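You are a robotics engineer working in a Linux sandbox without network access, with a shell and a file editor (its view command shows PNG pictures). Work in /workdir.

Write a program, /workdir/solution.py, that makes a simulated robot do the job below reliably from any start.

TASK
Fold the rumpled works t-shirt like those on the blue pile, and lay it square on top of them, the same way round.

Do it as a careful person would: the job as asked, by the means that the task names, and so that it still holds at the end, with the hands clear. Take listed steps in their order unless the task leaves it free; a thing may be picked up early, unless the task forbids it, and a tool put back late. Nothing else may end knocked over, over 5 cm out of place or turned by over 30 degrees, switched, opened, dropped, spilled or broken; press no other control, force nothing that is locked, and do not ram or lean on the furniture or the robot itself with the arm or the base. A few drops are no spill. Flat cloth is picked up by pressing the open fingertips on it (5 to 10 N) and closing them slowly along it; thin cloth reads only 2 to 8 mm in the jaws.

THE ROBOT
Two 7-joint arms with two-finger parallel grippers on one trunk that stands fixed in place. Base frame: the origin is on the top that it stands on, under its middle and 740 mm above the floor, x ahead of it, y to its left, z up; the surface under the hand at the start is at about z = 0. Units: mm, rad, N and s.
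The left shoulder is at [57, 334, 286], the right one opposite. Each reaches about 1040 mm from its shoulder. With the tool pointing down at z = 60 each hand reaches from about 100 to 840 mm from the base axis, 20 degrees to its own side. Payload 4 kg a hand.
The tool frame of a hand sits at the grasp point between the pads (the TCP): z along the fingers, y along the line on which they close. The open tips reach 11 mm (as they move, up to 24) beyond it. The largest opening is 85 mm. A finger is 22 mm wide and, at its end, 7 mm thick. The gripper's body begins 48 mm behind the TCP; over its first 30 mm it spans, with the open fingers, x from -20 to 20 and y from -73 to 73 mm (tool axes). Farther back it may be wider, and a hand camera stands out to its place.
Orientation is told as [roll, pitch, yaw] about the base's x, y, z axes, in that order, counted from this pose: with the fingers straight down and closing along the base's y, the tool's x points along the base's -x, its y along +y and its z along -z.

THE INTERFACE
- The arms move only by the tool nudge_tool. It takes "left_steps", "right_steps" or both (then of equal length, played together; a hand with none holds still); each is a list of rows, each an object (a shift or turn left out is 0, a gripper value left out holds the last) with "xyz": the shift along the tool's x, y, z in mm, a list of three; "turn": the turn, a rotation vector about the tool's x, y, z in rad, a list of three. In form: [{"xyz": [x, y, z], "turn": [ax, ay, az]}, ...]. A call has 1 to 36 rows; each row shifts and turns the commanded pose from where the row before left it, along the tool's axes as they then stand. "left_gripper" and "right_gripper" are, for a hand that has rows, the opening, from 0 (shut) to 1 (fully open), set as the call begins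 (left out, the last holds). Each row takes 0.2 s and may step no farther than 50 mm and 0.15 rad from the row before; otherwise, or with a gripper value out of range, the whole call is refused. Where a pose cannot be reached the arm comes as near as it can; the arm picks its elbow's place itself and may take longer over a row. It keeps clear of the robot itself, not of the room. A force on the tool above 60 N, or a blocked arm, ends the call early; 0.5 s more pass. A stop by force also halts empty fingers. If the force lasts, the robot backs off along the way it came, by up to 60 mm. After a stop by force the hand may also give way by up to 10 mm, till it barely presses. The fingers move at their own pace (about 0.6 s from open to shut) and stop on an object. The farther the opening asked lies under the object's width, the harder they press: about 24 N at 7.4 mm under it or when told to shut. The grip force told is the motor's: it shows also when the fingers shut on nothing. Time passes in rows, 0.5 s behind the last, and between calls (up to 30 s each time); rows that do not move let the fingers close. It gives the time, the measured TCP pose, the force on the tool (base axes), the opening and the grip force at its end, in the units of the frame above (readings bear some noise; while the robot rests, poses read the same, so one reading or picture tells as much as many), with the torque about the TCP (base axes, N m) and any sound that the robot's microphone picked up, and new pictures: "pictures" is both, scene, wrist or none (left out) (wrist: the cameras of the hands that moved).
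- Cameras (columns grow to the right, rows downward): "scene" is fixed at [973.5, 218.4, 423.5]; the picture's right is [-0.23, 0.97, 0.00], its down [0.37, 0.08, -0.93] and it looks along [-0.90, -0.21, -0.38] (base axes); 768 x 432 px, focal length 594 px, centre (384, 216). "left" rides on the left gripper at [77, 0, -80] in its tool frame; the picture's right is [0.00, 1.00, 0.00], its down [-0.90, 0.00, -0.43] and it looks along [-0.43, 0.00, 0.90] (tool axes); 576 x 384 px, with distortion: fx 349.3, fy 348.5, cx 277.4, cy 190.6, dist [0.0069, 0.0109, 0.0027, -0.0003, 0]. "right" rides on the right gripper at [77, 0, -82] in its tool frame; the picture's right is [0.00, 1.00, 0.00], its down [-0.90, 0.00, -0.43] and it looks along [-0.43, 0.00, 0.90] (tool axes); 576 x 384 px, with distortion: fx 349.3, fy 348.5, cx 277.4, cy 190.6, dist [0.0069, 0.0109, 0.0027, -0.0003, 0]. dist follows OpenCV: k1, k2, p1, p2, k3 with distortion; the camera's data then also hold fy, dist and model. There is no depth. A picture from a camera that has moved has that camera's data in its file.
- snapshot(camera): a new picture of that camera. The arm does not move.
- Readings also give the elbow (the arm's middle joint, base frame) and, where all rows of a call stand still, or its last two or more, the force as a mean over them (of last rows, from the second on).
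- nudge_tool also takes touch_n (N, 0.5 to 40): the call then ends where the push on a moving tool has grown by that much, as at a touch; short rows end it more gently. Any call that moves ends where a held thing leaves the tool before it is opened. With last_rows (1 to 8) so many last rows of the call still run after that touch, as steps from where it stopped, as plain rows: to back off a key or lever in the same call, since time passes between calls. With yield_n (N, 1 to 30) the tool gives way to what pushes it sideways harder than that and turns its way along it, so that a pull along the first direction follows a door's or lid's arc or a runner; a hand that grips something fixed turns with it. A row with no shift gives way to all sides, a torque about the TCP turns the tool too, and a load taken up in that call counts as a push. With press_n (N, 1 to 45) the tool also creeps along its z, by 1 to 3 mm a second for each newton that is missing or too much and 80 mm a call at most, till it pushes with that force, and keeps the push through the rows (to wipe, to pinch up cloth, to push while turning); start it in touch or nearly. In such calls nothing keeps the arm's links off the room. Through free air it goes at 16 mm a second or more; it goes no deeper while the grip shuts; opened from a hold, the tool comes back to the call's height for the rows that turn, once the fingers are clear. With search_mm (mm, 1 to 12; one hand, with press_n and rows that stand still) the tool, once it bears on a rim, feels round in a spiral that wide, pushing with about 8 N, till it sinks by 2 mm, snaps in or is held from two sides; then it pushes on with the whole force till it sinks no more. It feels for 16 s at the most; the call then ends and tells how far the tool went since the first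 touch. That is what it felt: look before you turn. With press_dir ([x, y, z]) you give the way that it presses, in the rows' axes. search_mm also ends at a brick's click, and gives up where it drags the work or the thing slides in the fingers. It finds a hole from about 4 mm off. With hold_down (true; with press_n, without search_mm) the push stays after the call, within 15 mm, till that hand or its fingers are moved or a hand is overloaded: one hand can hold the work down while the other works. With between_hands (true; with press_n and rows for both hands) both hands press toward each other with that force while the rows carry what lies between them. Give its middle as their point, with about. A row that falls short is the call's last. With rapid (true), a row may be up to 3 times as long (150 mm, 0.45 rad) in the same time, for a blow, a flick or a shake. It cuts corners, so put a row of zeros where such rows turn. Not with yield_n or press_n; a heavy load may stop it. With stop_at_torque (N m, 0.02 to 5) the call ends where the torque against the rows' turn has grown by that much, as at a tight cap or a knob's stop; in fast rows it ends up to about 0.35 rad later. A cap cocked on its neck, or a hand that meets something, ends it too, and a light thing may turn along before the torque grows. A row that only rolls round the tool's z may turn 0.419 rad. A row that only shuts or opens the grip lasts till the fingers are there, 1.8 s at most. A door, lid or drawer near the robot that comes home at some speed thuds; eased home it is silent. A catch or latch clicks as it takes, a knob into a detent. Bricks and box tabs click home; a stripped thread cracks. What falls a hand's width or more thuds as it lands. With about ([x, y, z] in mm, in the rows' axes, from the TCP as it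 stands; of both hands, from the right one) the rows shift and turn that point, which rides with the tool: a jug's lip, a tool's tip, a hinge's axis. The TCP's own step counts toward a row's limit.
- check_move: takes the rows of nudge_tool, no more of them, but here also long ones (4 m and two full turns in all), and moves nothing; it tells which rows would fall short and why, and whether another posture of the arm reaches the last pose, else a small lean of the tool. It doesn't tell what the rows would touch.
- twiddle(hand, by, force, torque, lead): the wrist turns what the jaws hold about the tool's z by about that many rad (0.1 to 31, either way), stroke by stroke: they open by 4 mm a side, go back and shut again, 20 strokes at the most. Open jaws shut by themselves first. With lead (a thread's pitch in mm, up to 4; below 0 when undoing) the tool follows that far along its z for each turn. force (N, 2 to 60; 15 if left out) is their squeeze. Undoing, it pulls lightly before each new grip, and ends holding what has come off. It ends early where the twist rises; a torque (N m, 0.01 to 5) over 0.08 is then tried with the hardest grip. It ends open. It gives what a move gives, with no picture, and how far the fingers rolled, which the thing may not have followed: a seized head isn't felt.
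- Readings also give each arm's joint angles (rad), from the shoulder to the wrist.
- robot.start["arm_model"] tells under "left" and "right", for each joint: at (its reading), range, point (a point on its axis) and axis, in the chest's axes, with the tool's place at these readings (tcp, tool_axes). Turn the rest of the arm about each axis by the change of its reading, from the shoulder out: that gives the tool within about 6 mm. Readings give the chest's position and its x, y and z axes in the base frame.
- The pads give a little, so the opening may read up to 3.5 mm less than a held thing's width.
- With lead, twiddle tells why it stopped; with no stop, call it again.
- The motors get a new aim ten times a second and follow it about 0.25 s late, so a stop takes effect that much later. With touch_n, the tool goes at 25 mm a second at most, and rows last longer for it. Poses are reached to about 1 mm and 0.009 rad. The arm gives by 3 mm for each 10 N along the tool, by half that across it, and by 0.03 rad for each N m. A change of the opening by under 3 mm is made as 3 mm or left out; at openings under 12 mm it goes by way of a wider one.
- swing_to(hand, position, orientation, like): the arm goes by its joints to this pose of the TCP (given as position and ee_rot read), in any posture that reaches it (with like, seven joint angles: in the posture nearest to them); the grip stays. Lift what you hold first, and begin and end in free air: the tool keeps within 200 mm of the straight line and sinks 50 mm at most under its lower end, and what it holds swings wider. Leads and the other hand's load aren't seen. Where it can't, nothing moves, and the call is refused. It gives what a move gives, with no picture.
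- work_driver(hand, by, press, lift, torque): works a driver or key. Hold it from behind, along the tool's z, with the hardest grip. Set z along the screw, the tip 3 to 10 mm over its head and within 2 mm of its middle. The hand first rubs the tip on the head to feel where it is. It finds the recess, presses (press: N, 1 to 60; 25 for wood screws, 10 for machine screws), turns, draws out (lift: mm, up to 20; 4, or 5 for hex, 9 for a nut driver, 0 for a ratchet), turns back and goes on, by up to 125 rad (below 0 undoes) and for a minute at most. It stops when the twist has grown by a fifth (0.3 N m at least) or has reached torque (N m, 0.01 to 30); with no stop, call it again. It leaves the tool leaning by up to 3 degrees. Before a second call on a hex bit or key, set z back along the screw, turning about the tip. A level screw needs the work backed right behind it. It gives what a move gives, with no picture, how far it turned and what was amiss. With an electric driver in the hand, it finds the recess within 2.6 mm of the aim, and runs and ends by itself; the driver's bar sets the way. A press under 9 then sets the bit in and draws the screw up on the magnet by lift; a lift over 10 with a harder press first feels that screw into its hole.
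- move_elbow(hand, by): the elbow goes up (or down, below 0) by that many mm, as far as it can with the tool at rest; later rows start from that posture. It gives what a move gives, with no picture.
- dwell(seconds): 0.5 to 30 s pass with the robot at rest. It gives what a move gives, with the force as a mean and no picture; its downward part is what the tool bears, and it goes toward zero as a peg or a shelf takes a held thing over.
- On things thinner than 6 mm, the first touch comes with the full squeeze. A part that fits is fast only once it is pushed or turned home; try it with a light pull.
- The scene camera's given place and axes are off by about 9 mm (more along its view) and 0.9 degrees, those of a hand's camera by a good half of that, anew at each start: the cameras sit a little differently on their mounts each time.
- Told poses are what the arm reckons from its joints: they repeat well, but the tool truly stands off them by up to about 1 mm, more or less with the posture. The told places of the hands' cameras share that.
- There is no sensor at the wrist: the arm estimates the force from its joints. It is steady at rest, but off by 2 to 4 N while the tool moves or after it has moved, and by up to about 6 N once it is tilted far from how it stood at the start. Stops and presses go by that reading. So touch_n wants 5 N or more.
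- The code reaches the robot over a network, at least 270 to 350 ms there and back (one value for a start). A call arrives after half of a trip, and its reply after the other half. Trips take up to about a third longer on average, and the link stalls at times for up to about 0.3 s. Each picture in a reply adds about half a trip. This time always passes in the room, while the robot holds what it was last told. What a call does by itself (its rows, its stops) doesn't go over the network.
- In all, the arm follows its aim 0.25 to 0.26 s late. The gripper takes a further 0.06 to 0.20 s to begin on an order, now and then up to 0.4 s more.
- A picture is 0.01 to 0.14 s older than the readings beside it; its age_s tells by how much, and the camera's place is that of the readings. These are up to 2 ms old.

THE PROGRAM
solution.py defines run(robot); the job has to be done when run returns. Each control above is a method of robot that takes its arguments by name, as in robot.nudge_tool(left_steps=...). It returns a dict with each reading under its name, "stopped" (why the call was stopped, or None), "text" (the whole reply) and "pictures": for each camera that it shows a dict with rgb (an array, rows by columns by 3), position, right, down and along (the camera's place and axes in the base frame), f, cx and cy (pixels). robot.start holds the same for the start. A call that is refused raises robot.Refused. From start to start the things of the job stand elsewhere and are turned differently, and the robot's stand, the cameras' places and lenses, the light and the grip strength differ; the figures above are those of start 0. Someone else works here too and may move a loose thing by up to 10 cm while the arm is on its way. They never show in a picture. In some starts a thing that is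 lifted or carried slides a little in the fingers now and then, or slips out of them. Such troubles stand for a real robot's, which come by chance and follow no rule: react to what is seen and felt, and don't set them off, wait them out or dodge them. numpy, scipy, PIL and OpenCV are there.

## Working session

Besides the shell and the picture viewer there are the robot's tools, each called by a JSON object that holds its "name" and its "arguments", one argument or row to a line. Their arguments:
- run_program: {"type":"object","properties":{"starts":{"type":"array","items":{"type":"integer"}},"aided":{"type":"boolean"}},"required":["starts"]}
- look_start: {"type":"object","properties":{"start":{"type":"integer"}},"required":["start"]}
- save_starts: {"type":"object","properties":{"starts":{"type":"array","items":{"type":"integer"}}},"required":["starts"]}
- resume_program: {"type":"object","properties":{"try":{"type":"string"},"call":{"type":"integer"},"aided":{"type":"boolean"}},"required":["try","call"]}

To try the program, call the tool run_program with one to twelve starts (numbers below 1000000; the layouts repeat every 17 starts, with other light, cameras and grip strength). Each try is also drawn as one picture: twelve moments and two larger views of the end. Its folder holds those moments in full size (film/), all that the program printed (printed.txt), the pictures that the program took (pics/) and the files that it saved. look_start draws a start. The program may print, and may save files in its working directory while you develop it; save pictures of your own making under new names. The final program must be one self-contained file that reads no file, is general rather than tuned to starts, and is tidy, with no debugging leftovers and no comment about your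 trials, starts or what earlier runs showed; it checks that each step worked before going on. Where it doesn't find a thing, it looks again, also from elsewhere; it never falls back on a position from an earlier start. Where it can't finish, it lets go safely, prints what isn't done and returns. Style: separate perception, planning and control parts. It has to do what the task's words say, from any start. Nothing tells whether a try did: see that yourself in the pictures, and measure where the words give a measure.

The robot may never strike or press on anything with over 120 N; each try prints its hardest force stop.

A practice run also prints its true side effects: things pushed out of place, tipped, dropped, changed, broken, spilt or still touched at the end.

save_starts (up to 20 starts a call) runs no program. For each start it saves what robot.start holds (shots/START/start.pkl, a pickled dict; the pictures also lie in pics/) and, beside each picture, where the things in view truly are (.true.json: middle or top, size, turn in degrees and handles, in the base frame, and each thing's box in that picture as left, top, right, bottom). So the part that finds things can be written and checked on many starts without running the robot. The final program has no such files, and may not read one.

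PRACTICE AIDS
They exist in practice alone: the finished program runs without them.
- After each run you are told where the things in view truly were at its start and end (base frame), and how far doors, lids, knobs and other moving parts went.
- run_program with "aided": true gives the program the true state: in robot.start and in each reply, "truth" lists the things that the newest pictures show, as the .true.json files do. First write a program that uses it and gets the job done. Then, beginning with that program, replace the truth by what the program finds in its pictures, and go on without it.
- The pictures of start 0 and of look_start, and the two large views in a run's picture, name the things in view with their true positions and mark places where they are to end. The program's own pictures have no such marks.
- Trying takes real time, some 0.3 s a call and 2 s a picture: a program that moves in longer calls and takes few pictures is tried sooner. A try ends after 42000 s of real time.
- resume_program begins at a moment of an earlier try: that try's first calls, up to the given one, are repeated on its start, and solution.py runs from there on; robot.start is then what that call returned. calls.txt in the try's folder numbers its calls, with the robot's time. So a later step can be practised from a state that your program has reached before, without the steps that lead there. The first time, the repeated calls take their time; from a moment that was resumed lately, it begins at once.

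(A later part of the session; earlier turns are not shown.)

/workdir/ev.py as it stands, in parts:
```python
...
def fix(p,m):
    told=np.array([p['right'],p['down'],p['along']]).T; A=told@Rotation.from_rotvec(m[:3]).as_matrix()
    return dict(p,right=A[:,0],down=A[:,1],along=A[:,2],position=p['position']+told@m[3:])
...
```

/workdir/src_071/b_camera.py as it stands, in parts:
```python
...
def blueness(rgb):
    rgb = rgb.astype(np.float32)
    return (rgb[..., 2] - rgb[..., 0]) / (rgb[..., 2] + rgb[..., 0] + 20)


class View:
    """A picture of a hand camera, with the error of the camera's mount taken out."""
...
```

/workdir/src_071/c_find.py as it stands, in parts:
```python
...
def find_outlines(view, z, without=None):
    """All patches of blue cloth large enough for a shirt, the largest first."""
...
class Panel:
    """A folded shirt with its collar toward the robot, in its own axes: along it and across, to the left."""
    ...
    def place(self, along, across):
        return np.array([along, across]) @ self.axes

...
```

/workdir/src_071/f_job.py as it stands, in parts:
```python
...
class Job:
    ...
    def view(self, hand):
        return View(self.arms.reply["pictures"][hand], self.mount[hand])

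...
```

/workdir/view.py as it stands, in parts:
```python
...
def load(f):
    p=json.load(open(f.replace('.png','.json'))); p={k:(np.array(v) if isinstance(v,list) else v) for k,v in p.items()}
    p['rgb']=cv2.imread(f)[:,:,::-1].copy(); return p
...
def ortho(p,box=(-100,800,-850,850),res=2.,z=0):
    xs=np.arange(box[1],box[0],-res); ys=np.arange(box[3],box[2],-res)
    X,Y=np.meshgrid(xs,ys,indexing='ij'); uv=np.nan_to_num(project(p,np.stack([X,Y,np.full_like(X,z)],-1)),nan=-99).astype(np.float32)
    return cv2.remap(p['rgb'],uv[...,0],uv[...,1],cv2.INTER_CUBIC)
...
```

```bash
cd /workdir && sed -n 800,1143p solution.py
```

```text
        self.reply = self.robot.swing_to(hand=hand, position=tool_centre(pose).tolist(), like=posture(hand, pose),
                                         orientation=(rotation(pose) * FINGERS_DOWN.inv()).as_euler("xyz").tolist())
        self.commanded[hand] = tool_centre(pose), rotation(pose)
        self.follow({hand: pose[None]})

    def steps(self, hand, poses):
        place, turn = self.commanded[hand]
        rows = []
        for pose in poses:
            shift = turn.inv().apply(tool_centre(pose) - place)
            spin = (turn.inv() * rotation(pose)).as_rotvec()
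            shift *= min(1, 49.9 / (np.linalg.norm(shift) + 1e-9))
            spin *= min(1, 0.149 / (np.linalg.norm(spin) + 1e-9))
            rows.append({"xyz": shift.tolist(), "turn": spin.tolist()})
            place, turn = place + turn.apply(shift), turn * Rotation.from_rotvec(spin)
        self.commanded[hand] = place, turn
        return rows

    def send(self, rows, opening=None, pictures=False):
        orders = {hand + "_steps": self.steps(hand, poses) for hand, poses in rows.items()}
        for hand, width in (opening or {}).items():
            orders[hand + "_gripper"] = width / FULL_OPENING
        if pictures:
            orders["pictures"] = "wrist"
        self.reply = self.robot.nudge_tool(**orders)

    def play(self, rows, opening=None, pictures=False, keeping=()):
        """Run rows of poses for one hand or both, going on after a row that fell short; True if they arrived.

        It gives up at a stop by force, and as soon as one of the hands in `keeping` has lost its cloth.
        """
        count = len(next(iter(rows.values())))
        first = mishaps = 0
        while first < count:
            part = {hand: poses[first:first + ROWS_PER_CALL] for hand, poses in rows.items()}
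            self.send(part, opening, pictures and first + ROWS_PER_CALL >= count)
            arrived = self.follow(part)
            if not all(map(self.holding, keeping)):
                return False
            if arrived:
                first += ROWS_PER_CALL
                continue
            mishaps += 1
            if mishaps > 5 or "force" in (self.reply["stopped"] or ""):
                return False
            first = min(first + 1 + self.nearest_row(part), count - 1)
        return True

    def offsets(self, hand, poses):
        place, turn = self.measured(hand)
        return np.linalg.norm(tool_centre(poses) - place, axis=1) + 60 * (rotation(poses).inv() * turn).magnitude()

    def nearest_row(self, rows):
        return int(np.argmin(sum(self.offsets(hand, poses) for hand, poses in rows.items())))

    def follow(self, rows, slack=9.0):
        """Note where the last call left the hands; True if that is at the end of its rows."""
        arrived = all(self.offsets(hand, poses)[-1] < slack for hand, poses in rows.items())
        for hand, poses in rows.items():
            self.pose[hand] = poses[-1 if arrived else self.nearest_row(rows)]
            if not arrived or self.reply["stopped"] or f"{hand} hand out of reach" in self.reply["text"]:
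                self.commanded[hand] = self.measured(hand)
        return arrived

    def rows(self, paths, step, ramp, rest=0, starts=None):
        fine = {}
        for hand, path in paths.items():
            nodes = np.vstack([(starts or self.pose)[hand], path])
            fine[hand] = np.vstack([nodes[:1]] + [np.linspace(a, b, 5)[1:] for a, b in zip(nodes, nodes[1:])])
        return {hand: np.vstack([poses] + [poses[-1:]] * rest) for hand, poses in timed(fine, step, ramp).items()}

    def move(self, paths, step=48.0, ramp=1, rest=0, **how):
        """Go through lists of poses, of equal length for both hands, and rest for some rows."""
        return self.play(self.rows(paths, step, ramp, rest), **how)

    def travel(self, targets, **how):
        """Take empty hands to poses, one after the other; one that cannot swing there goes straight and high."""
        for hand, target in targets.items():
            try:
                self.swing(hand, target)
            except self.robot.Refused:
                via = np.linspace(self.pose[hand], target, 6)[1:]
                via[:-1, 2] = np.maximum(via[:-1, 2], 160)
                self.move({hand: via})
        if not self.move({hand: [target] for hand, target in targets.items()}, rest=1, **how):
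            raise Unfinished("an arm was held up on its way")

    def carry(self, paths, **how):
        """Lead held cloth through poses, easing in and out so that it swings little."""
        return self.move(paths, step=45, ramp=3, **how)

    def holding(self, hand, least=EMPTY):
        return least < self.reply[hand + "_grip_width"] < 25

    def press(self, paths, step=48.0, ramp=3, opening=None):
        """Like a move, but against the cloth: the arms give a little, and that is not made up for."""
        rows = self.rows(paths, step, ramp)
        self.send(rows, opening)
        self.follow(rows, slack=np.inf)
        return not self.reply["stopped"]

    def pinch(self, grips):
        """From above the grips: go down, shut, and tell whether every hand has cloth."""
        down = {hand: [grip.pose(hand)] for hand, grip in grips.items()}
        shut = {hand: [grip.shut(hand)] for hand, grip in grips.items()}
        return (self.press(down, opening={hand: grip.opening for hand, grip in grips.items()})
                and self.press(down, ramp=1, opening=dict.fromkeys(grips, 18))
                and self.press(shut, ramp=1, opening=dict.fromkeys(grips, 0))
                and all(self.holding(hand, grip.least) for hand, grip in grips.items()))

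    def try_hold(self, grips):
        """Lift a pinch a little, so that only what is truly held stays in the jaws; let go if that is too little."""
        self.carry({hand: [raised(self.pose[hand], 30)] for hand in grips})
        if all(self.holding(hand, grip.least) for hand, grip in grips.items()):
            return True
        self.carry({hand: [raised(self.pose[hand], -26)] for hand in grips})
        self.release(grips)
        return False

    def pat(self, hand, pats, clear=50.0):
        """Press the open fingertips down at one place after another, and lift them clear in between."""
        self.travel({hand: pats[0].above(hand, 2 * clear)}, opening={hand: pats[0].opening})
        for pat in pats:
            pose = pat.pose(hand)
            if not self.press({hand: [raised(self.pose[hand], clear), raised(pose, clear), pose]}):
                break
        self.move({hand: [raised(self.pose[hand], 2 * clear)]}, ramp=3)

    def tuck(self, hand, pushes, clear=60.0):
        """Lower the shut fingers at one place after another, and push sideways from there and back."""
        self.travel({hand: pushes[0][0].above(hand, 2 * clear)}, opening={hand: 0})
        for start, end in pushes:
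            above = start.above(hand, clear)
            way = [start.pose(hand), end.pose(hand), start.pose(hand), above]
            if not (self.move({hand: [above]}, ramp=3) and self.press({hand: way}, step=20)):
                break
        self.move({hand: [start.above(hand, 2 * clear)]}, ramp=3)

    def release(self, hands, away=(0.0, 0.0), rise=0.0):
        """Open a little, draw the fingers out of the cloth and go up."""
        opened = {hand: raised(self.pose[hand], rise) for hand in hands}
        rows = self.rows(plan_withdrawal(opened, away), step=40, ramp=3, starts=opened)
        self.play({hand: np.vstack([opened[hand]] * 2 + [rows[hand]]) for hand in hands},
                  opening=dict.fromkeys(hands, 30))

    def let_go(self):
        """Put down what is still held, and leave the hands open and clear of everything."""
        held = [hand for hand in self.pose if self.holding(hand)]
        if held:
            self.carry({hand: [raised(self.pose[hand], min(0, 80 - self.pose[hand][2]))] for hand in held})
            self.release(held)
        if self.pose:
            clear = {hand: [raised(pose, max(0, 200 - pose[2]))] for hand, pose in self.pose.items()}
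            self.move(clear, opening=dict.fromkeys(clear, FULL_OPENING))


# ======================================================================================
# The job
# ======================================================================================

ATTEMPTS = 3
OPEN = dict.fromkeys(HANDS, FULL_OPENING)
SURVEY_Y = {"left": 360.0, "right": -80.0}
SURVEY = ((400, 470, 270, 0), (540, 470, 180, CAMERA_TILT), (400, 470, 90, 0), (340, 685, 180, 0))  # x, z, yaw, tilt
SEARCH = {"left": ((430, 450), (430, 600), (520, 300), (330, 300)),     # places to look at on each hand's side
          "right": ((400, 0), (400, -200), (520, -80), (330, -80))}
ASIDE = ((0, 0), (0, 0), (50, -60), (-30, 60))      # shifts of the camera, look after look


class Job:
    def __init__(self, robot):
        self.arms = Arms(robot)
        self.mount = {}
        self.pile = None
        self.shirt_middle = np.array(SEARCH["right"][0], float)

    def view(self, hand):
        return View(self.arms.reply["pictures"][hand], self.mount[hand])

    def survey(self):
        """Look round with both hands, set their cameras right and find the pile."""
        pictures = {hand: [self.arms.reply["pictures"][hand]] for hand in HANDS}
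        for hand in HANDS:
            self.arms.swing(hand, pose_at([400, 330 * SIDE[hand]], 400 - TIP))
        for x, z, yaw, tilt in SURVEY:
            poses = {hand: [camera_pose(np.array([x, SURVEY_Y[hand], z]), yaw, tilt)] for hand in HANDS}
            self.arms.move(poses, rest=1, opening=OPEN, pictures=True)
            for hand in HANDS:
                pictures[hand].append(self.arms.reply["pictures"][hand])
        self.mount = {hand: calibrate(pictures[hand]) for hand in HANDS}
        outline = find_pile(self.view("left"), PILE_HEIGHT)
        for elsewhere in SEARCH["left"]:
            self.arms.travel({"left": viewpoint(elsewhere if outline is None else outline.middle)}, pictures=True)
            outline = find_pile(self.view("left"), PILE_HEIGHT)
            if outline is not None and outline.whole:
                others = [View(picture, self.mount["left"]) for picture in pictures["left"][1:]]
                z = surface_height(self.view("left"), others, outline)
                self.pile = Panel(find_pile(self.view("left"), z) or outline, z)
                return
        raise Unfinished("the pile of folded shirts was not found")

    def cloth_on_table(self, z):
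        outlines = find_outlines(self.view("right"), z, without=self.pile.footprint(12))
        return outlines[0] if outlines else None

    def seek(self, z, make_out):
        """Look at the shirt, also from elsewhere, till it can be made out; the pile is measured anew meanwhile."""
        trouble = Unfinished("the shirt was not found")
        for aside, elsewhere in zip(ASIDE, SEARCH["right"][1:] + SEARCH["right"][:1]):
            above = {"left": viewpoint(self.pile.outline.middle), "right": viewpoint(self.shirt_middle + aside)}
            self.arms.travel(above, opening=OPEN, pictures=True)
            pile = find_pile(self.view("left"), self.pile.z)
            if pile is not None and pile.whole:
                self.pile = Panel(pile, self.pile.z)
            outline = self.cloth_on_table(z)
            if outline is None:
                self.shirt_middle = np.array(elsewhere, float)
                continue
            self.shirt_middle = (outline.points.min(0) + outline.points.max(0)) / 2
            if outline.whole or aside == ASIDE[-1]:
                try:
                    return make_out(outline)
                except Unfinished as failure:
                    trouble = failure
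        raise trouble

    def seek_sheet(self):
        return self.seek(SHEET_HEIGHT, lambda outline: find_sheet(outline, self.pile))

    def take(self, grips, outline, z, height=100):
        """Pinch the cloth; False, with the hands open, if it has been moved or a hand came up empty."""
        above = {hand: grips[hand].above(hand, height) for hand in reversed(HANDS) if hand in grips}
        self.arms.travel(above, opening=dict.fromkeys(grips, FULL_OPENING), pictures=True)
        if not all(still_there(self.view(hand), outline, grip.point, z) for hand, grip in grips.items()):
            return False
        if self.arms.pinch(grips):
            return True
        self.arms.release(grips)
        return False

    def lay(self, lay):
        """Hang the pinched sheet up and lay it down; False if a hand lost it on the way up and it was put back."""
        hands = list(lay.down[0])
        back = {hand: raised(self.arms.pose[hand], 15)[None] for hand in hands}
        for stage in lay.lift:
            held = self.arms.carry(stage, rest=3 if stage is lay.lift[-1] else 0, keeping=hands)
            done = 1 + self.arms.nearest_row(stage)
            back = {hand: np.vstack([stage[hand][:done][::-1], back[hand]]) for hand in hands}
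            if not held:
                self.arms.carry(back)
                self.arms.release(hands)
                return False
        for stage in lay.down:
            if not self.arms.carry(stage):
                raise Unfinished("an arm was held up while it laid the shirt down")
        self.arms.release(hands, lay.away, lay.rise)
        return True

    def fold_in_half(self):
        """Free the hem, hang the shirt up by it and drape it; gives the half fold as it then lies."""
        for _ in range(2 * ATTEMPTS):
            outline, hem = self.seek(HEM_HEIGHT, lambda seen: (seen, find_hem(seen)))
            bunch = self.cloth_on_table(BUNCH_HEIGHT) or outline
            rim = find_neck(bunch, hem)
            if rim is not None:
                grips = neck_grip(rim, hem)
                lay = plan_neck(grips["right"], hem)
                if self.take(grips, bunch, BUNCH_HEIGHT, height=160):
                    self.lay(lay)
                continue
            grips = hem_grips(hem)
            lay = plan_half_fold(grips, self.pile)
            if self.take(grips, outline, HEM_HEIGHT) and self.lay(lay):
                self.shirt_middle = np.mean([path[-1, :2] for path in lay.down[-1].values()], axis=0) + [100, 0]
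                try:
                    return self.seek_sheet()
                except Unfinished as trouble:
                    print(f"Hanging the shirt up anew: {trouble}.")
        raise Unfinished("the shirt could not be folded in half")

    def fold_first_side(self, sheet):
        """Turn the left side over; gives the sheet as it then lies."""
        for _ in range(ATTEMPTS):
            if not side_is_open(sheet):
                break
            grips = side_grips(sheet, self.pile)
            lay = plan_first_side(sheet, grips, self.pile)
            if self.take(grips, sheet.outline, sheet.z):
                self.lay(lay)
            sheet = self.seek_sheet()
            if side_is_turned(sheet, self.pile):
                return sheet
        raise Unfinished("the first side could not be turned over straight")

    def lay_on_pile(self, sheet):
        """Pinch the crease, deeper if the hem within it was missed, and drape the shirt on the pile."""
        for deeper, least in ((0, ALL_LAYERS), (10, ALL_LAYERS), (20, EMPTY), (20, EMPTY)):
            grips = crease_grips(sheet, self.pile, deeper, least)
            lay = plan_last_drape(sheet, grips, self.pile)
            if self.take(grips, sheet.outline, sheet.z) and self.arms.try_hold(grips) and self.lay(lay):
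                return
            sheet = self.seek_sheet()
        raise Unfinished("the shirt could not be lifted onto the pile")

    def seek_stack(self):
        """See that the shirt has left the table; gives the outline of the pile with the shirt on top."""
        for aside in ASIDE[1:]:
            above = {"right": viewpoint(self.shirt_middle), "left": viewpoint(self.pile.outline.middle + aside)}
            self.arms.travel(above, opening=OPEN, pictures=True)
            if self.cloth_on_table(SHEET_HEIGHT) is not None:
                raise Unfinished("the shirt lies beside the pile")
            stack = find_stack(self.view("left"), self.pile)
            if stack is not None:
                return stack
        raise Unfinished("the shirt was laid on the pile, but could not be seen whole there")

    def neaten(self):
        """Pat the shirt down and tuck in what sticks out; gives the stack as it then lies."""
        self.arms.pat("left", plan_pats(self.seek_stack(), self.pile))
        stack = self.seek_stack()
        for _ in range(2):
            pushes = plan_tucks(find_rims(stack, self.pile), self.pile)
            if not pushes:
                break
            self.arms.tuck("left", pushes)
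            stack = self.seek_stack()
        return stack

    def do(self):
        self.survey()
        self.lay_on_pile(self.fold_first_side(self.fold_in_half()))
        flaws = find_flaws(self.neaten(), self.pile)
        if flaws:
            raise Unfinished("the shirt lies on the pile, but " + ", and ".join(flaws))


def run(robot):
    job = Job(robot)
    try:
        job.do()
        print("Done: the shirt lies folded on the pile.")
    except (Unfinished, robot.Refused) as trouble:
        print(f"Not done: the shirt is not neatly folded on the pile; {trouble}.")
        job.arms.let_go()
```

```bash
cd /workdir && cat close.py t_wr.py; ls runs | tail -20; ls runs/071_start423 runs/071_start423/film
```

```text
# close.py DIR... : large overhead of the end state + the film's two end views
import sys,glob,pickle,cv2,numpy as np,view,lib
from ev import S,fix
cols=[]
for d in sum([sorted(glob.glob('runs/%s*'%a)) for a in sys.argv[1:]],[]):
    lay=int(d.split('start')[1])%17; M=pickle.load(open('tmp/cal_%s.pkl'%d[5:],'rb'))['left']
    L=[p for p in map(view.load,sorted(glob.glob(d+'/pics/*_left.png'))) if p['position'][2]>600]
    E,PY=lib.EDGE[lay],lib.PILEY[lay]; box=(E-420,E+0,PY-168,PY+168)
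    im=view.ortho(fix(L[-1],M),box,0.75,52)[:560,:448].astype(float); im=np.clip(im*200/np.median(im[150:400,100:350,2]),0,255).astype(np.uint8)
    cv2.putText(im,d[5:],(3,im.shape[0]-6),0,0.6,(255,0,0),1)
    f=cv2.imread(sorted(glob.glob(d+'/film/*.png'))[-1])[:,:,::-1]
    cols.append(np.vstack([im,cv2.resize(f[200:,320:],(448,280),interpolation=cv2.INTER_CUBIC)]))
cv2.imwrite('tmp/m.png',np.hstack(cols)[:,:,::-1])
# faces as laid (before any patting), contrast raised
import sys,glob,pickle,cv2,numpy as np,view,lib
from ev import S,fix
cols=[]
for d in sum([sorted(glob.glob('runs/%s*'%a)) for a in sys.argv[1:]],[]):
    lay=int(d.split('start')[1])%17; M=pickle.load(open('tmp/cal_%s.pkl'%d[5:],'rb'))['left']
    L=[p for p in map(view.load,sorted(glob.glob(d+'/pics/*_left.png'))) if p['position'][2]>600]
    E,PY=lib.EDGE[lay],lib.PILEY[lay]; box=(E-410,E-10,PY-160,PY+160)
    p=L[-1] if d[5:8]<='040' else L[-2]
    im=view.ortho(fix(p,M),box,1.6,52)[:250,:200,2].astype(float); im=np.clip((im/np.median(im[70:200,40:160])-0.65)*380,0,255).astype(np.uint8)
    cv2.putText(im,d[5:].replace('_start','/')+' y%d'%PY,(3,246),0,0.45,255,1); cols.append(im)
N=9
while len(cols)%N: cols.append(cols[0]*0)
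cv2.imwrite('tmp/m.png',np.vstack([np.hstack(cols[i:i+N]) for i in range(0,len(cols),N)]))
063_start312
064_start312
065_start416
066_start416
067_start410
068_start312
069_start312
070_start312
071_start420
071_start421
071_start422
071_start423
071_start424
071_start425
071_start426
071_start427
071_start428
071_start429
071_start430
071_start431
runs/071_start423:
calls.txt
film
film.png
pics
printed.txt
solution.py

runs/071_start423/film:
00_0s.png
01_23s.png
02_36s.png
03_58s.png
04_79s.png
05_97s.png
06_111s.png
07_139s.png
08_169s.png
09_207s.png
10_231s.png
11_262s.png
```

```bash
cd /workdir && python3 close.py 071_start423 071_start425 071_start426 071_start430 && cp tmp/m.png tmp/close_071a.png; cat runs/071_start*/printed.txt | sort | uniq -c
```

```text
     12 Done: the shirt lies folded on the pile.
```

View /workdir/tmp/close_071a.png

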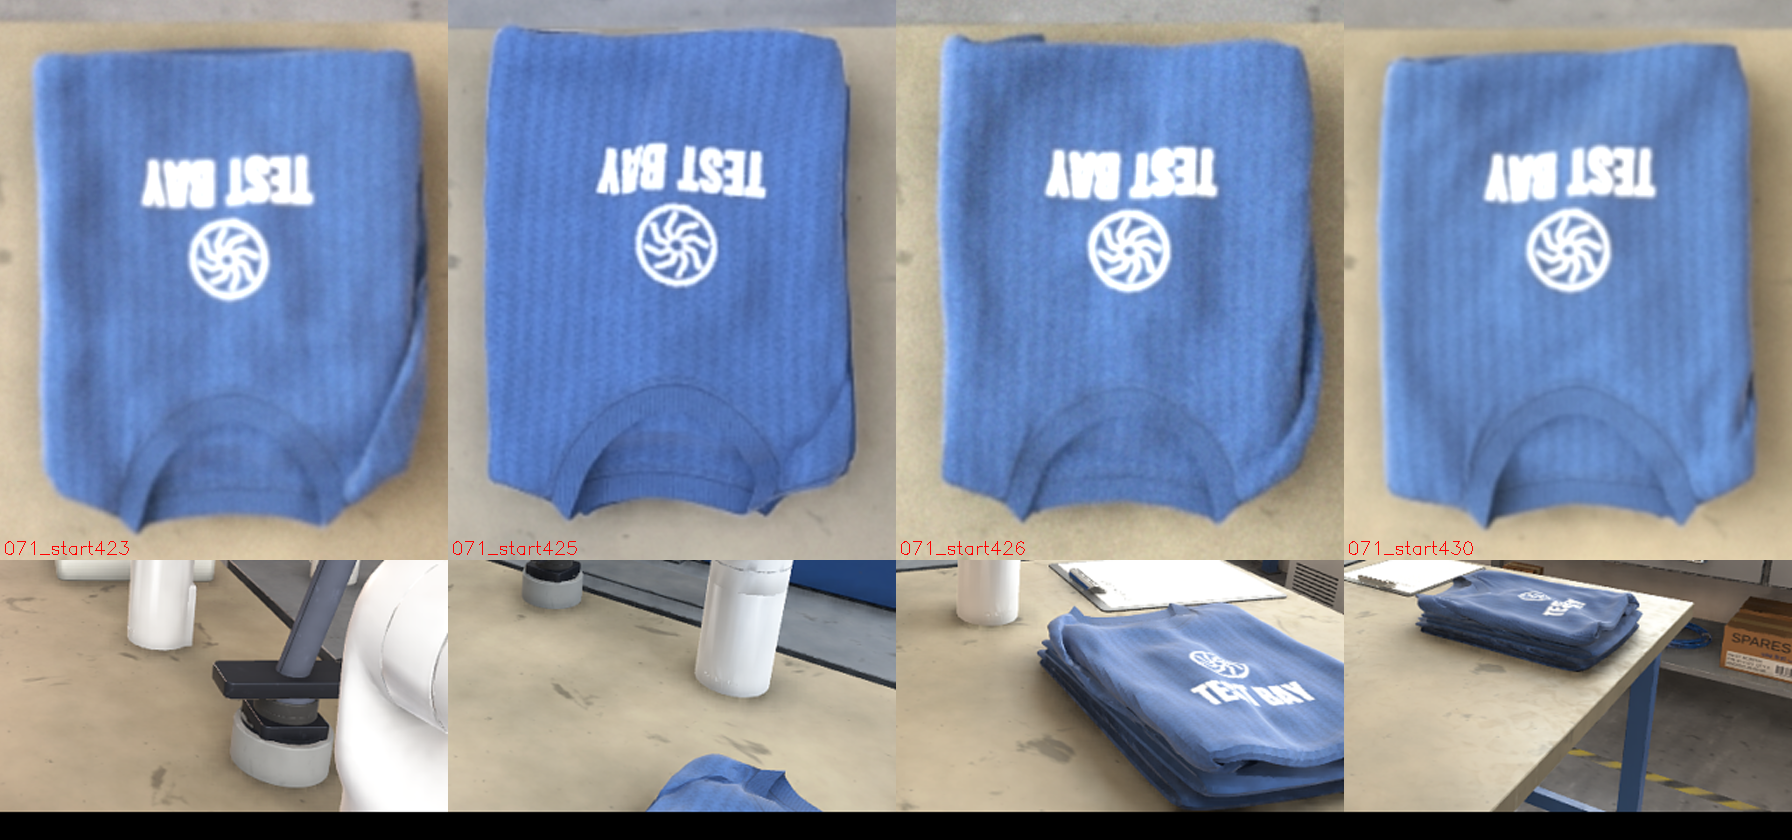

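View /workdir/runs/071_start423/film.png

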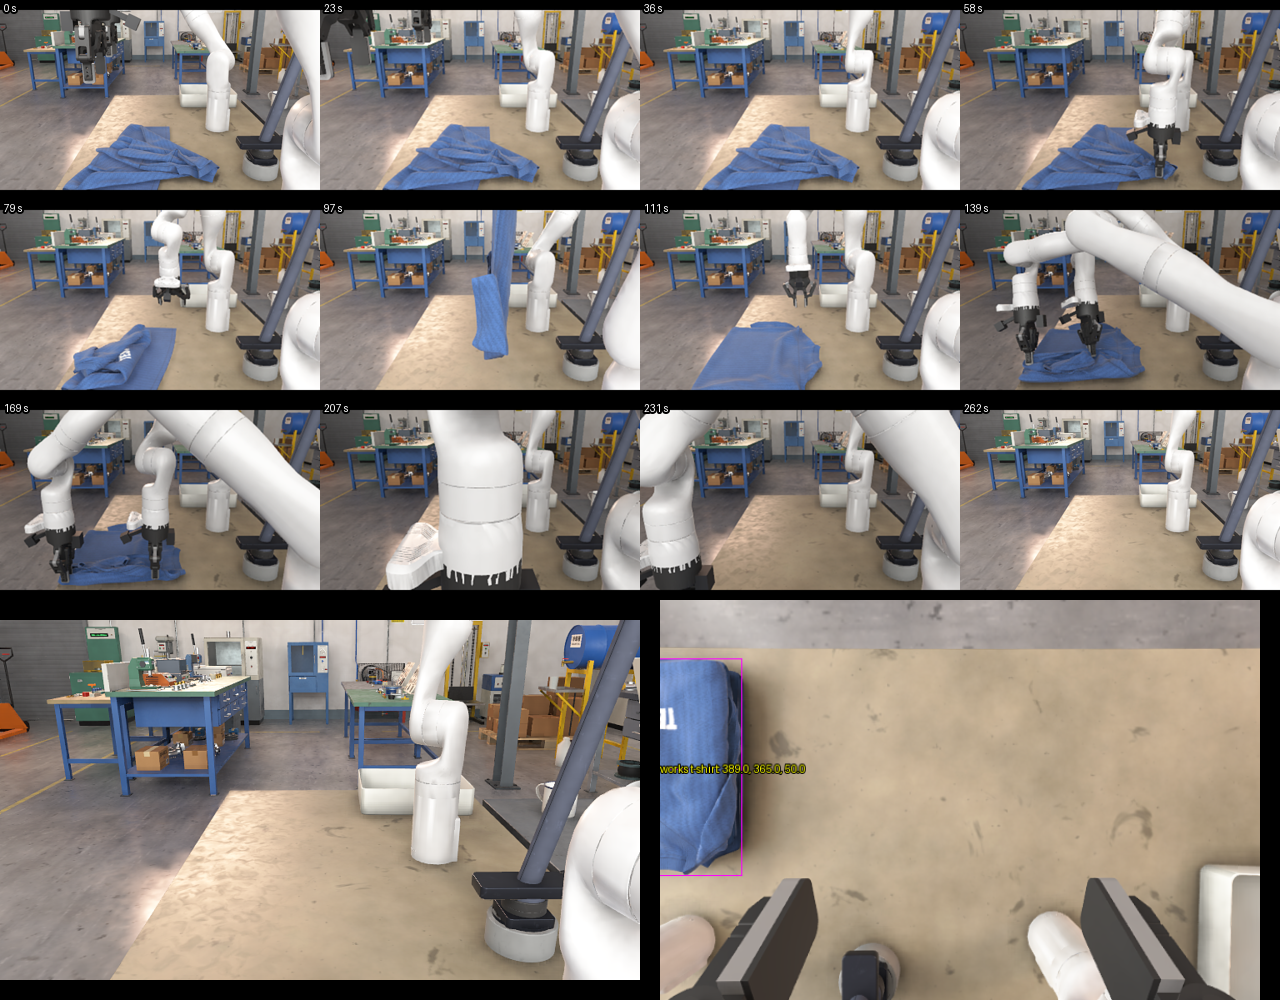

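```bash
cd /workdir && cat t_flap.py | head -40; cat ev.py; ls runs/071_start423/pics | grep png | tr '\n' ' '; cat runs/071_start423/calls.txt | cut -c1-150 | tail -60
```

```text
# the turned flap in the sheet's own axes, with a grid (origin: collar end, crease)
import ev,sys,glob,pickle,cv2,numpy as np,view,re,lib
S=ev.S; ims=[]
for d in sum([sorted(glob.glob('runs/%s*'%a)) for a in sys.argv[1:]],[]):
    M=pickle.load(open('tmp/cal_%s.pkl'%d[5:],'rb'))
    A=list(map(view.load,sorted(glob.glob(d+'/pics/*_right.png'))))
    i=[k for k,p in enumerate(A) if p['along'][2]<-0.8 and p['position'][2]<300 and -40<p['position'][1]<130 and p['position'][0]<430][-1]
    after=A[i-1]; o=[o for o in S.find_outlines(S.View(after,M['right']),10.) if o.middle[1]<100][0]; sh=S.Panel(o,10.)
    x,y=sh.place(sh.collar,sh.neck); res=0.95; box=(x-5,x+375,y-50,y+138)
    b=view.ortho(ev.fix(after,M['right']),box,res,18)[:400,:198].astype(float); b=np.clip(b*200/np.median(b[20:200,170:,2]),0,255).astype(np.uint8)
    f=lambda P:(int((box[3]-P[1])/res),int((box[1]-P[0])/res))
    for a in (100,150,200,250):
        for c in (0,40,80): cv2.circle(b,f(sh.place(sh.collar+a,sh.neck+c)),1,(255,0,0),-1)
    cv2.putText(b,d[5:].replace('_start','/'),(2,396),0,0.45,(255,255,0),1); ims.append(b)
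N=9
while len(ims)%N: ims.append(ims[0]*0)
cv2.imwrite('tmp/m.png',np.vstack([np.hstack(ims[i:i+N]) for i in range(0,len(ims),N)])[:,:,::-1])
# ev.py RUNPREFIX... : measure finished tries from their own pictures; draws tmp/m.png
import sys,glob,os,pickle,cv2,numpy as np,view,lib
from scipy.spatial.transform import Rotation
from concurrent.futures import ProcessPoolExecutor
src=open('/workdir/solution.py').read().split('# ---------------- development only')[0]
import types; S=types.ModuleType('S'); sys.modules['S']=S; exec(src,S.__dict__)
def fix(p,m):
    told=np.array([p['right'],p['down'],p['along']]).T; A=told@Rotation.from_rotvec(m[:3]).as_matrix()
    return dict(p,right=A[:,0],down=A[:,1],along=A[:,2],position=p['position']+told@m[3:])
def one(d):
    k=int(d.split('start')[1]); lay=k%17
    P={h:[view.load(f) for f in sorted(glob.glob(d+'/pics/*_%s.png'%h))] for h in S.HANDS}
    f='tmp/cal_%s.pkl'%d[5:]
    if not os.path.exists(f): pickle.dump({h:S.calibrate(P[h][:5]) for h in S.HANDS},open(f,'wb'))
    M=pickle.load(open(f,'rb')); L=[p for p in P['left'] if p['position'][2]>600]; R=[p for p in P['right'] if p['position'][2]>600]
    V=S.View(L[1],M['left']); z=S.surface_height(V,[S.View(p,M['left']) for p in P['left'][1:5]],S.find_pile(V,30.))
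    pile=S.Panel(S.find_pile(S.View(L[2],M['left']),z),z); out='%s z%d'%(d[5:],z); sheets=[]
    for p in R[1:]:
        o=S.find_outlines(S.View(p,M['right']),10.,without=pile.footprint(12))
        try: sh=S.find_sheet(o[0],pile)
        except (S.Unfinished,IndexError): continue
        r=sh.reach(1); sheets.append(p); out+=' | %s L%d %d..%d'%('open' if S.side_is_open(sh) else 'turned' if S.side_is_turned(sh,pile) else '???',sh.length,r.min(),r.max())
    V=S.View(L[-1],M['left']); o=S.find_outlines(V,z+20)[0]; o.whole=True; a,c=pile.local(o.points).T; b=a>pile.collar+50
    def mm(v): return '%+d(%+d)'%(np.median(v[v>-20]),v.max())
    out+=' || L%s R%s far%s collar%+d logo%s %s'%(mm((c-pile.left)[b]),mm((pile.right-c)[b]),mm(a-pile.fold),pile.collar-a.min(),None if o.logo is None else np.round(pile.local(o.logo)-pile.local(pile.outline.logo)).astype(int),S.find_flaws(o,pile))
    E,PY=lib.EDGE[lay],lib.PILEY[lay]; box=(E-430,E+10,PY-180,PY+180); res=1.2
    im=view.ortho(fix(L[-1],M['left']),box,res,52); g=min(1.5,190/np.median(im[100:250,80:220,2])); im=np.clip(im*g,0,255).astype(np.uint8)
    c=np.array([pile.place(x,y) for x,y in ((pile.collar,pile.left),(pile.fold,pile.left),(pile.fold,pile.right),(pile.collar,pile.right))])
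    cv2.polylines(im,[np.c_[(box[3]-c[:,1])/res,(box[1]-c[:,0])/res].round().astype(np.int32)],True,(255,0,0),1); cv2.putText(im,d[5:],(3,im.shape[0]-4),0,0.45,(255,0,0),1)
    fl=view.ortho(fix((sheets or R)[-1],M['right']),(200,630,-370,230),2.,12)
    return out,np.vstack([np.clip(fl*g,0,255).astype(np.uint8),im])
if __name__=='__main__':
    ds=sum([sorted(glob.glob('runs/%s*'%a)) for a in sys.argv[1:]],[])
    with ProcessPoolExecutor(6) as ex: res=list(ex.map(one,ds))
    for o,_ in res: print(o)
    ims=[i for _,i in res]
    while len(ims)>6 and len(ims)%6: ims.append(ims[0]*0)
    cv2.imwrite('tmp/m.png',np.vstack([np.hstack(ims[i:i+6]) for i in range(0,len(ims),6)])[:,:,::-1])
000_left.png 000_right.png 000_scene.png 005_left.png 005_right.png 006_left.png 006_right.png 008_left.png 008_right.png 009_left.png 009_right.png 013_left.png 017_left.png 017_right.png 020_right.png 030_left.png 030_right.png 035_left.png 035_right.png 052_left.png 052_right.png 056_left.png 056_right.png 066_left.png 066_right.png 070_left.png 070_right.png 085_left.png 085_right.png 106_left.png 106_right.png 118_left.png 118_right.png 30 100.9 s nudge_tool
31 104.0 s nudge_tool
32 106.6 s nudge_tool
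33 110.8 s swing_to
34 119.1 s swing_to
35 120.9 s nudge_tool
36 124.9 s swing_to
37 128.5 s swing_to
38 129.7 s nudge_tool
39 131.9 s nudge_tool
40 133.5 s nudge_tool
41 135.0 s nudge_tool
42 138.6 s nudge_tool
43 142.0 s nudge_tool
44 146.7 s swing_to
45 151.3 s swing_to
46 152.9 s nudge_tool
47 159.8 s swing_to
48 164.5 s swing_to
49 165.7 s nudge_tool
50 167.9 s nudge_tool
51 169.3 s nudge_tool
52 170.8 s nudge_tool
53 172.1 s nudge_tool
54 175.0 s nudge_tool
55 178.7 s nudge_tool
56 181.2 s nudge_tool
57 184.8 s nudge_tool
58 187.8 s nudge_tool
59 195.3 s swing_to
60 199.3 s swing_to
61 201.1 s nudge_tool
62 205.4 s swing_to
63 207.0 s nudge_tool
64 209.2 s nudge_tool
65 211.1 s nudge_tool
66 213.1 s nudge_tool
67 215.1 s nudge_tool
68 217.5 s nudge_tool
69 219.4 s nudge_tool
70 221.5 s nudge_tool
71 223.4 s nudge_tool
72 225.4 s nudge_tool
73 227.4 s nudge_tool
74 229.4 s nudge_tool
75 231.4 s nudge_tool
76 233.2 s nudge_tool
77 234.3 s swing_to
78 237.7 s swing_to
79 239.2 s nudge_tool
80 243.2 s swing_to
81 245.2 s nudge_tool
82 246.7 s nudge_tool
83 249.7 s nudge_tool
84 251.1 s nudge_tool
85 254.1 s nudge_tool
86 255.5 s nudge_tool
87 256.6 s swing_to
88 260.2 s swing_to
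89 262.0 s nudge_tool
```

```bash
cd /workdir && cat build.sh dev.py var.py res.py; cat view.py | head -60; cat x14.py
```

```text
#!/bin/bash
# build.sh [extra files...]
cd /workdir; for f in src/?_*.py; do python3 -c "import sys; print(open('$f').read().strip()+'\n\n')"; done | python3 -c "import sys; print(sys.stdin.read().strip())" > solution.py
for f in "$@"; do cat $f >> solution.py; done
python3 -c "import ast; ast.parse(open('solution.py').read())"

# ---------------- development only ----------------
import sys, time, contextlib, traceback, pickle
sys.path.insert(0,'/workdir')
import lib
np.set_printoptions(suppress=True, precision=1, linewidth=200)
TUNE=dict(lag_h=99,slack_h=3,near_1=163,deep_1=42,unrolls_right=33,unrolls_left=11,yaw_1=42,pitch_1=30,sweep_1=32,near_2=30,far_2=32,open_2=56,lag_2=42,way_2=((0.5,85),(0.75,36),(1,6)),pitch_2=62,back_2=8,right_2=4,clear=175)
import os,re
try: START=int(re.search(r'start(\d+)',os.getcwd()).group(1))
except Exception: START=-1
try: RUN=int(re.search(r'runs/(\d+)',os.getcwd()).group(1))
except Exception: RUN=-1

def _truth(reply):
    t=reply.get('truth'); t=t.get('things',t) if isinstance(t,dict) else t
    for u in t or []:
        if u['name']=='works t-shirt': return u
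class Spy:
    def __init__(s,robot): s.r=robot; s.start=robot.start; s.Refused=robot.Refused; s.n=0
    def log(s,name,l,kw):
        s.n+=1; rows=len(kw.get('left_steps') or kw.get('right_steps') or [])
        who=[f.name for f in traceback.extract_stack()[:-2] if f.name in vars(Job) or f.name in vars(Arms)]
        print('%d %s[%d] t=%.1f %s'%(s.n,'.'.join(who[1:-1]),rows,l['t'],time.strftime('%H:%M:%S')),l['stopped'] or '',*['| %s %s F%d w%.1f'%(h[0],np.round(l[h+'_position']).astype(int).tolist(),l[h+'_wrist_force'][2],l[h+'_grip_width']) for h in HANDS])
        for k in l:
            if not (k.startswith('left_') or k.startswith('right_') or 'joints allow' in k or k in ('t','text','stopped','truth','pictures','chest position','chest axes','arm_model','stops so far')): print('    !!',k,l[k])
        u=_truth(l)
        if u and kw.get('pictures'): print('      cloth',np.array(u['own_corners']).astype(int).tolist(),'neck',u['neck'],'top',u['top_z'],'c',u['centre'],'size',u.get('size'))
        return l
    def nudge_tool(s,**kw): return s.log('nudge',s.r.nudge_tool(**kw),kw)
    def swing_to(s,**kw):
        try: return s.log('swing',s.r.swing_to(**kw),kw)
        except s.Refused as e: print('    !! swing refused',kw['hand'],np.round(kw['position']),e); raise
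    def __getattr__(s,k): return getattr(s.r,k)
_Panel=Panel.__init__
def _panel(s,o,z):
    _Panel(s,o,z); lg=None if o.logo is None else s.local(o.logo)
    print('      panel z%.0f deg %.1f collar %.0f fold %.0f len %.0f left %.0f right %.0f w %.0f neck %.0f logo'%(z,s.heading,s.collar,s.fold,s.length,s.left,s.right,s.width,s.neck),lg,'full %.2f'%o.fullness,o.whole)
Panel.__init__=_panel
_still=still_there
def still_there(*a):
    r=_still(*a)
    if not r: print('      NOT STILL THERE',a[2])
    return r or TRUST
TRUST=False
_fol=Arms.follow
def _follow(s,rows,**k):
    for h,poses in rows.items():
        p,R=s.measured(h); e=p-tool_centre(poses[-1]); a=np.degrees((rotation(poses[-1]).inv()*R).magnitude())
        if (np.linalg.norm(e)>4 or a>1.2) and not k: print('      OFF',h,e,'%.1f deg'%a,poses[-1])
    return _fol(s,rows,**k)
Arms.follow=_follow
_run=run
def run(robot):
    with open('log.txt','w',buffering=1) as f, contextlib.redirect_stdout(f):
        try:
            u=_truth(robot.start)
            if u:
                k=START%17; TUNE.update(VARIANTS.get(k,{})); print('layout',k,VARIANTS.get(k),os.getcwd())
            _run(Spy(robot))
        except Exception: traceback.print_exc(file=f)
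    L=open('log.txt').read().splitlines(); print(*[l[:160] for l in L if 'OFF' in l or '!!' in l or 'Not done' in l or 'Error' in l][:2],L[-1][:150],sep='\n')

VARIANTS={}
def side_look(s):
    m=s.pile.outline.middle
    s.arms.travel({'right':camera_pose(np.array([m[0],m[1]-480,230.]),90,60)},opening={'right':85},pictures=True)
_neat0=Job.neaten
def _neat(s):
    st=_neat0(s); side_look(s); return st
Job.neaten=_neat
_fr=find_rims
def find_rims(stack,pile):
    R=_fr(stack,pile)
    print('      rims',*['%s line %+.1f max %+.1f bulges %s;'%(n,r.line,r.beyond.max(),[(pile.local(r.points[i])-(pile.collar,pile.right)).astype(int).tolist() for i in r.bulges(BULGE)]) for n,r in R.items()])
    return R

# resume harness: rebuild the job's state from an earlier try's pictures
import glob, view as _v
def _pose_of(arms,hand):
    p,R=arms.measured(hand); a=(R*FINGERS_DOWN.inv()).as_euler('ZXY',degrees=True)*[1,1,-1]; a[0]%=360
    q=np.r_[0,0,0,a]; q[:3]=p+TIP*pointing(q); return q
def restore(s,base):
    d='/workdir/runs/%s_start%d'%(base,START); f='/workdir/tmp/state_%s_%d.pkl'%(base,START)
    if not os.path.exists(f):
        P={h:[_v.load(g) for g in sorted(glob.glob(d+'/pics/*_%s.png'%h))[:7]] for h in HANDS}
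        m={h:calibrate(P[h][:5]) for h in HANDS}; V=View(P['left'][5],m['left']); o=find_pile(V,30.)
        z=surface_height(V,[View(p,m['left']) for p in P['left'][1:5]],o); pickle.dump((m,z,P['left'][6]),open(f,'wb'))
    s.mount,z,pic=pickle.load(open(f,'rb')); s.pile=Panel(find_pile(View(pic,s.mount['left']),z),z)
    for h in HANDS: s.arms.pose[h]=_pose_of(s.arms,h); s.arms.commanded[h]=s.arms.measured(h)
    u=_truth(s.arms.reply); s.shirt_middle=np.array(u['centre'][:2]) if u else np.array([420,-60.])
import numpy as np, cv2, json, sys, glob, os
def load(f):
    p=json.load(open(f.replace('.png','.json'))); p={k:(np.array(v) if isinstance(v,list) else v) for k,v in p.items()}
    p['rgb']=cv2.imread(f)[:,:,::-1].copy(); return p
def project(p,X):
    d=np.asarray(X,float)-p['position']; z=d@p['along']; z=np.where(z>1,z,np.nan); x=d@p['right']/z; y=d@p['down']/z
    if 'dist' in p:
        k1,k2,p1,p2,k3=p['dist']; r=x*x+y*y; g=1+r*(k1+r*(k2+r*k3))
        x,y=x*g+2*p1*x*y+p2*(r+2*x*x), y*g+p1*(r+2*y*y)+2*p2*x*y
    return np.stack([p['cx']+p['f']*x,p['cy']+p.get('fy',p['f'])*y],-1)
def ortho(p,box=(-100,800,-850,850),res=2.,z=0):
    xs=np.arange(box[1],box[0],-res); ys=np.arange(box[3],box[2],-res)
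    X,Y=np.meshgrid(xs,ys,indexing='ij'); uv=np.nan_to_num(project(p,np.stack([X,Y,np.full_like(X,z)],-1)),nan=-99).astype(np.float32)
    return cv2.remap(p['rgb'],uv[...,0],uv[...,1],cv2.INTER_CUBIC)
def grid(im,box,res,st=100):
    im=im.copy(); o=im.copy()
    for x in range(int(np.ceil(box[0]/st))*st,int(box[1]),st):
        r=int(round((box[1]-x)/res)); cv2.line(o,(0,r),(im.shape[1],r),(255,255,0),1); cv2.putText(im,str(x),(2,r-2),0,0.4,(255,0,0),1)
    for y in range(int(np.ceil(box[2]/st))*st,int(box[3]),st):
        c=int(round((box[3]-y)/res)); cv2.line(o,(c,0),(c,im.shape[0]),(255,255,0),1); cv2.putText(im,str(y),(c+2,12),0,0.4,(255,0,0),1)
    return cv2.addWeighted(im,0.75,o,0.25,0)
if __name__=='__main__':
    # view.py x0,x1,y0,y1 res z cols files
    box=[float(v) for v in sys.argv[1].split(',')]; res=float(sys.argv[2]); z=float(sys.argv[3]); cols=int(sys.argv[4])
    ims=[]
    for f in sys.argv[5:]:
        im=grid(ortho(load(f),box,res,z),box,res); cv2.putText(im,'/'.join(f.split('/')[-3::2]),(40,im.shape[0]-6),0,0.45,(255,0,0),1); ims.append(im)
    while len(ims)%cols: ims.append(ims[0]*0)
    cv2.imwrite('/workdir/tmp/m.png',np.vstack([np.hstack(ims[i:i+cols]) for i in range(0,len(ims),cols)])[:,:,::-1])

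X=dict(far=(32,12,56),near=(7,60))
X.update({68:dict(),69:dict(far=(19,12,56)),70:dict(near=(12,56))}.get(RUN,{}))
def crease_grips(sheet, pile, deeper, least):
    near = np.clip(hem_along(sheet, pile) + 20 + deeper / 2, sheet.collar + 76, sheet.collar + 104)
    B={'left':(sheet.fold-X['far'][0],)+X['far'][1:],'right':(near,)+X['near']}
    return {hand: Grip(sheet.place(along, sheet.edge(1, along) + m - o / 2), 180 + sheet.heading, o, level_for(8)) for hand,(along,m,o) in B.items()}
def _do(s):
    restore(s,'050'); A=s.arms; sheet=s.seek_sheet(); print(X)
    s.lay_on_pile(sheet); s.seek_stack()
Job.do=_do
```

```bash
cd /workdir && cat > t_pleat.py <<'EOF'
# near right corner: turned stage (top), as laid (middle), end (bottom)
import ev,sys,glob,pickle,cv2,numpy as np,view,lib
S=ev.S; cols=[]
for d in sum([sorted(glob.glob('runs/%s*'%a)) for a in sys.argv[1:]],[]):
    lay=int(d.split('start')[1])%17; M=pickle.load(open('tmp/cal_%s.pkl'%d[5:],'rb'))
    A=list(map(view.load,sorted(glob.glob(d+'/pics/*_right.png'))))
    i=[k for k,p in enumerate(A) if p['along'][2]<-0.8 and p['position'][2]<300 and -40<p['position'][1]<130 and p['position'][0]<430][-1]
    after=A[i-1]; o=[o for o in S.find_outlines(S.View(after,M['right']),10.) if o.middle[1]<100][0]; sh=S.Panel(o,10.)
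    x,y=sh.place(sh.collar,sh.neck); res=0.8; box=(x-5,x+275,y+10,y+146)
    def norm(b): b=b.astype(float); m=S.blueness(b)>0.14; return np.clip(b*200/np.median(b[m][:,2]),0,255).astype(np.uint8)[:350,:146]
    a=norm(view.ortho(ev.fix(after,M['right']),box,res,14))
    L=[p for p in map(view.load,sorted(glob.glob(d+'/pics/*_left.png'))) if p['position'][2]>600]
    E,PY=lib.EDGE[lay],lib.PILEY[lay]; box=(E-410,E-130,PY-160,PY-43)
    c=norm(view.ortho(ev.fix(L[-1],M['left']),box,res,52))
    cv2.putText(a,d[5:].replace('_start','/'),(2,346),0,0.45,(255,0,0),1); cols.append(np.vstack([a,c]))
N=12
while len(cols)%N: cols.append(cols[0]*0)
cv2.imwrite('tmp/m.png',np.vstack([np.hstack(cols[i:i+N]) for i in range(0,len(cols),N)])[:,:,::-1])
EOF
python3 t_pleat.py 071
```

```text
(no output)
```

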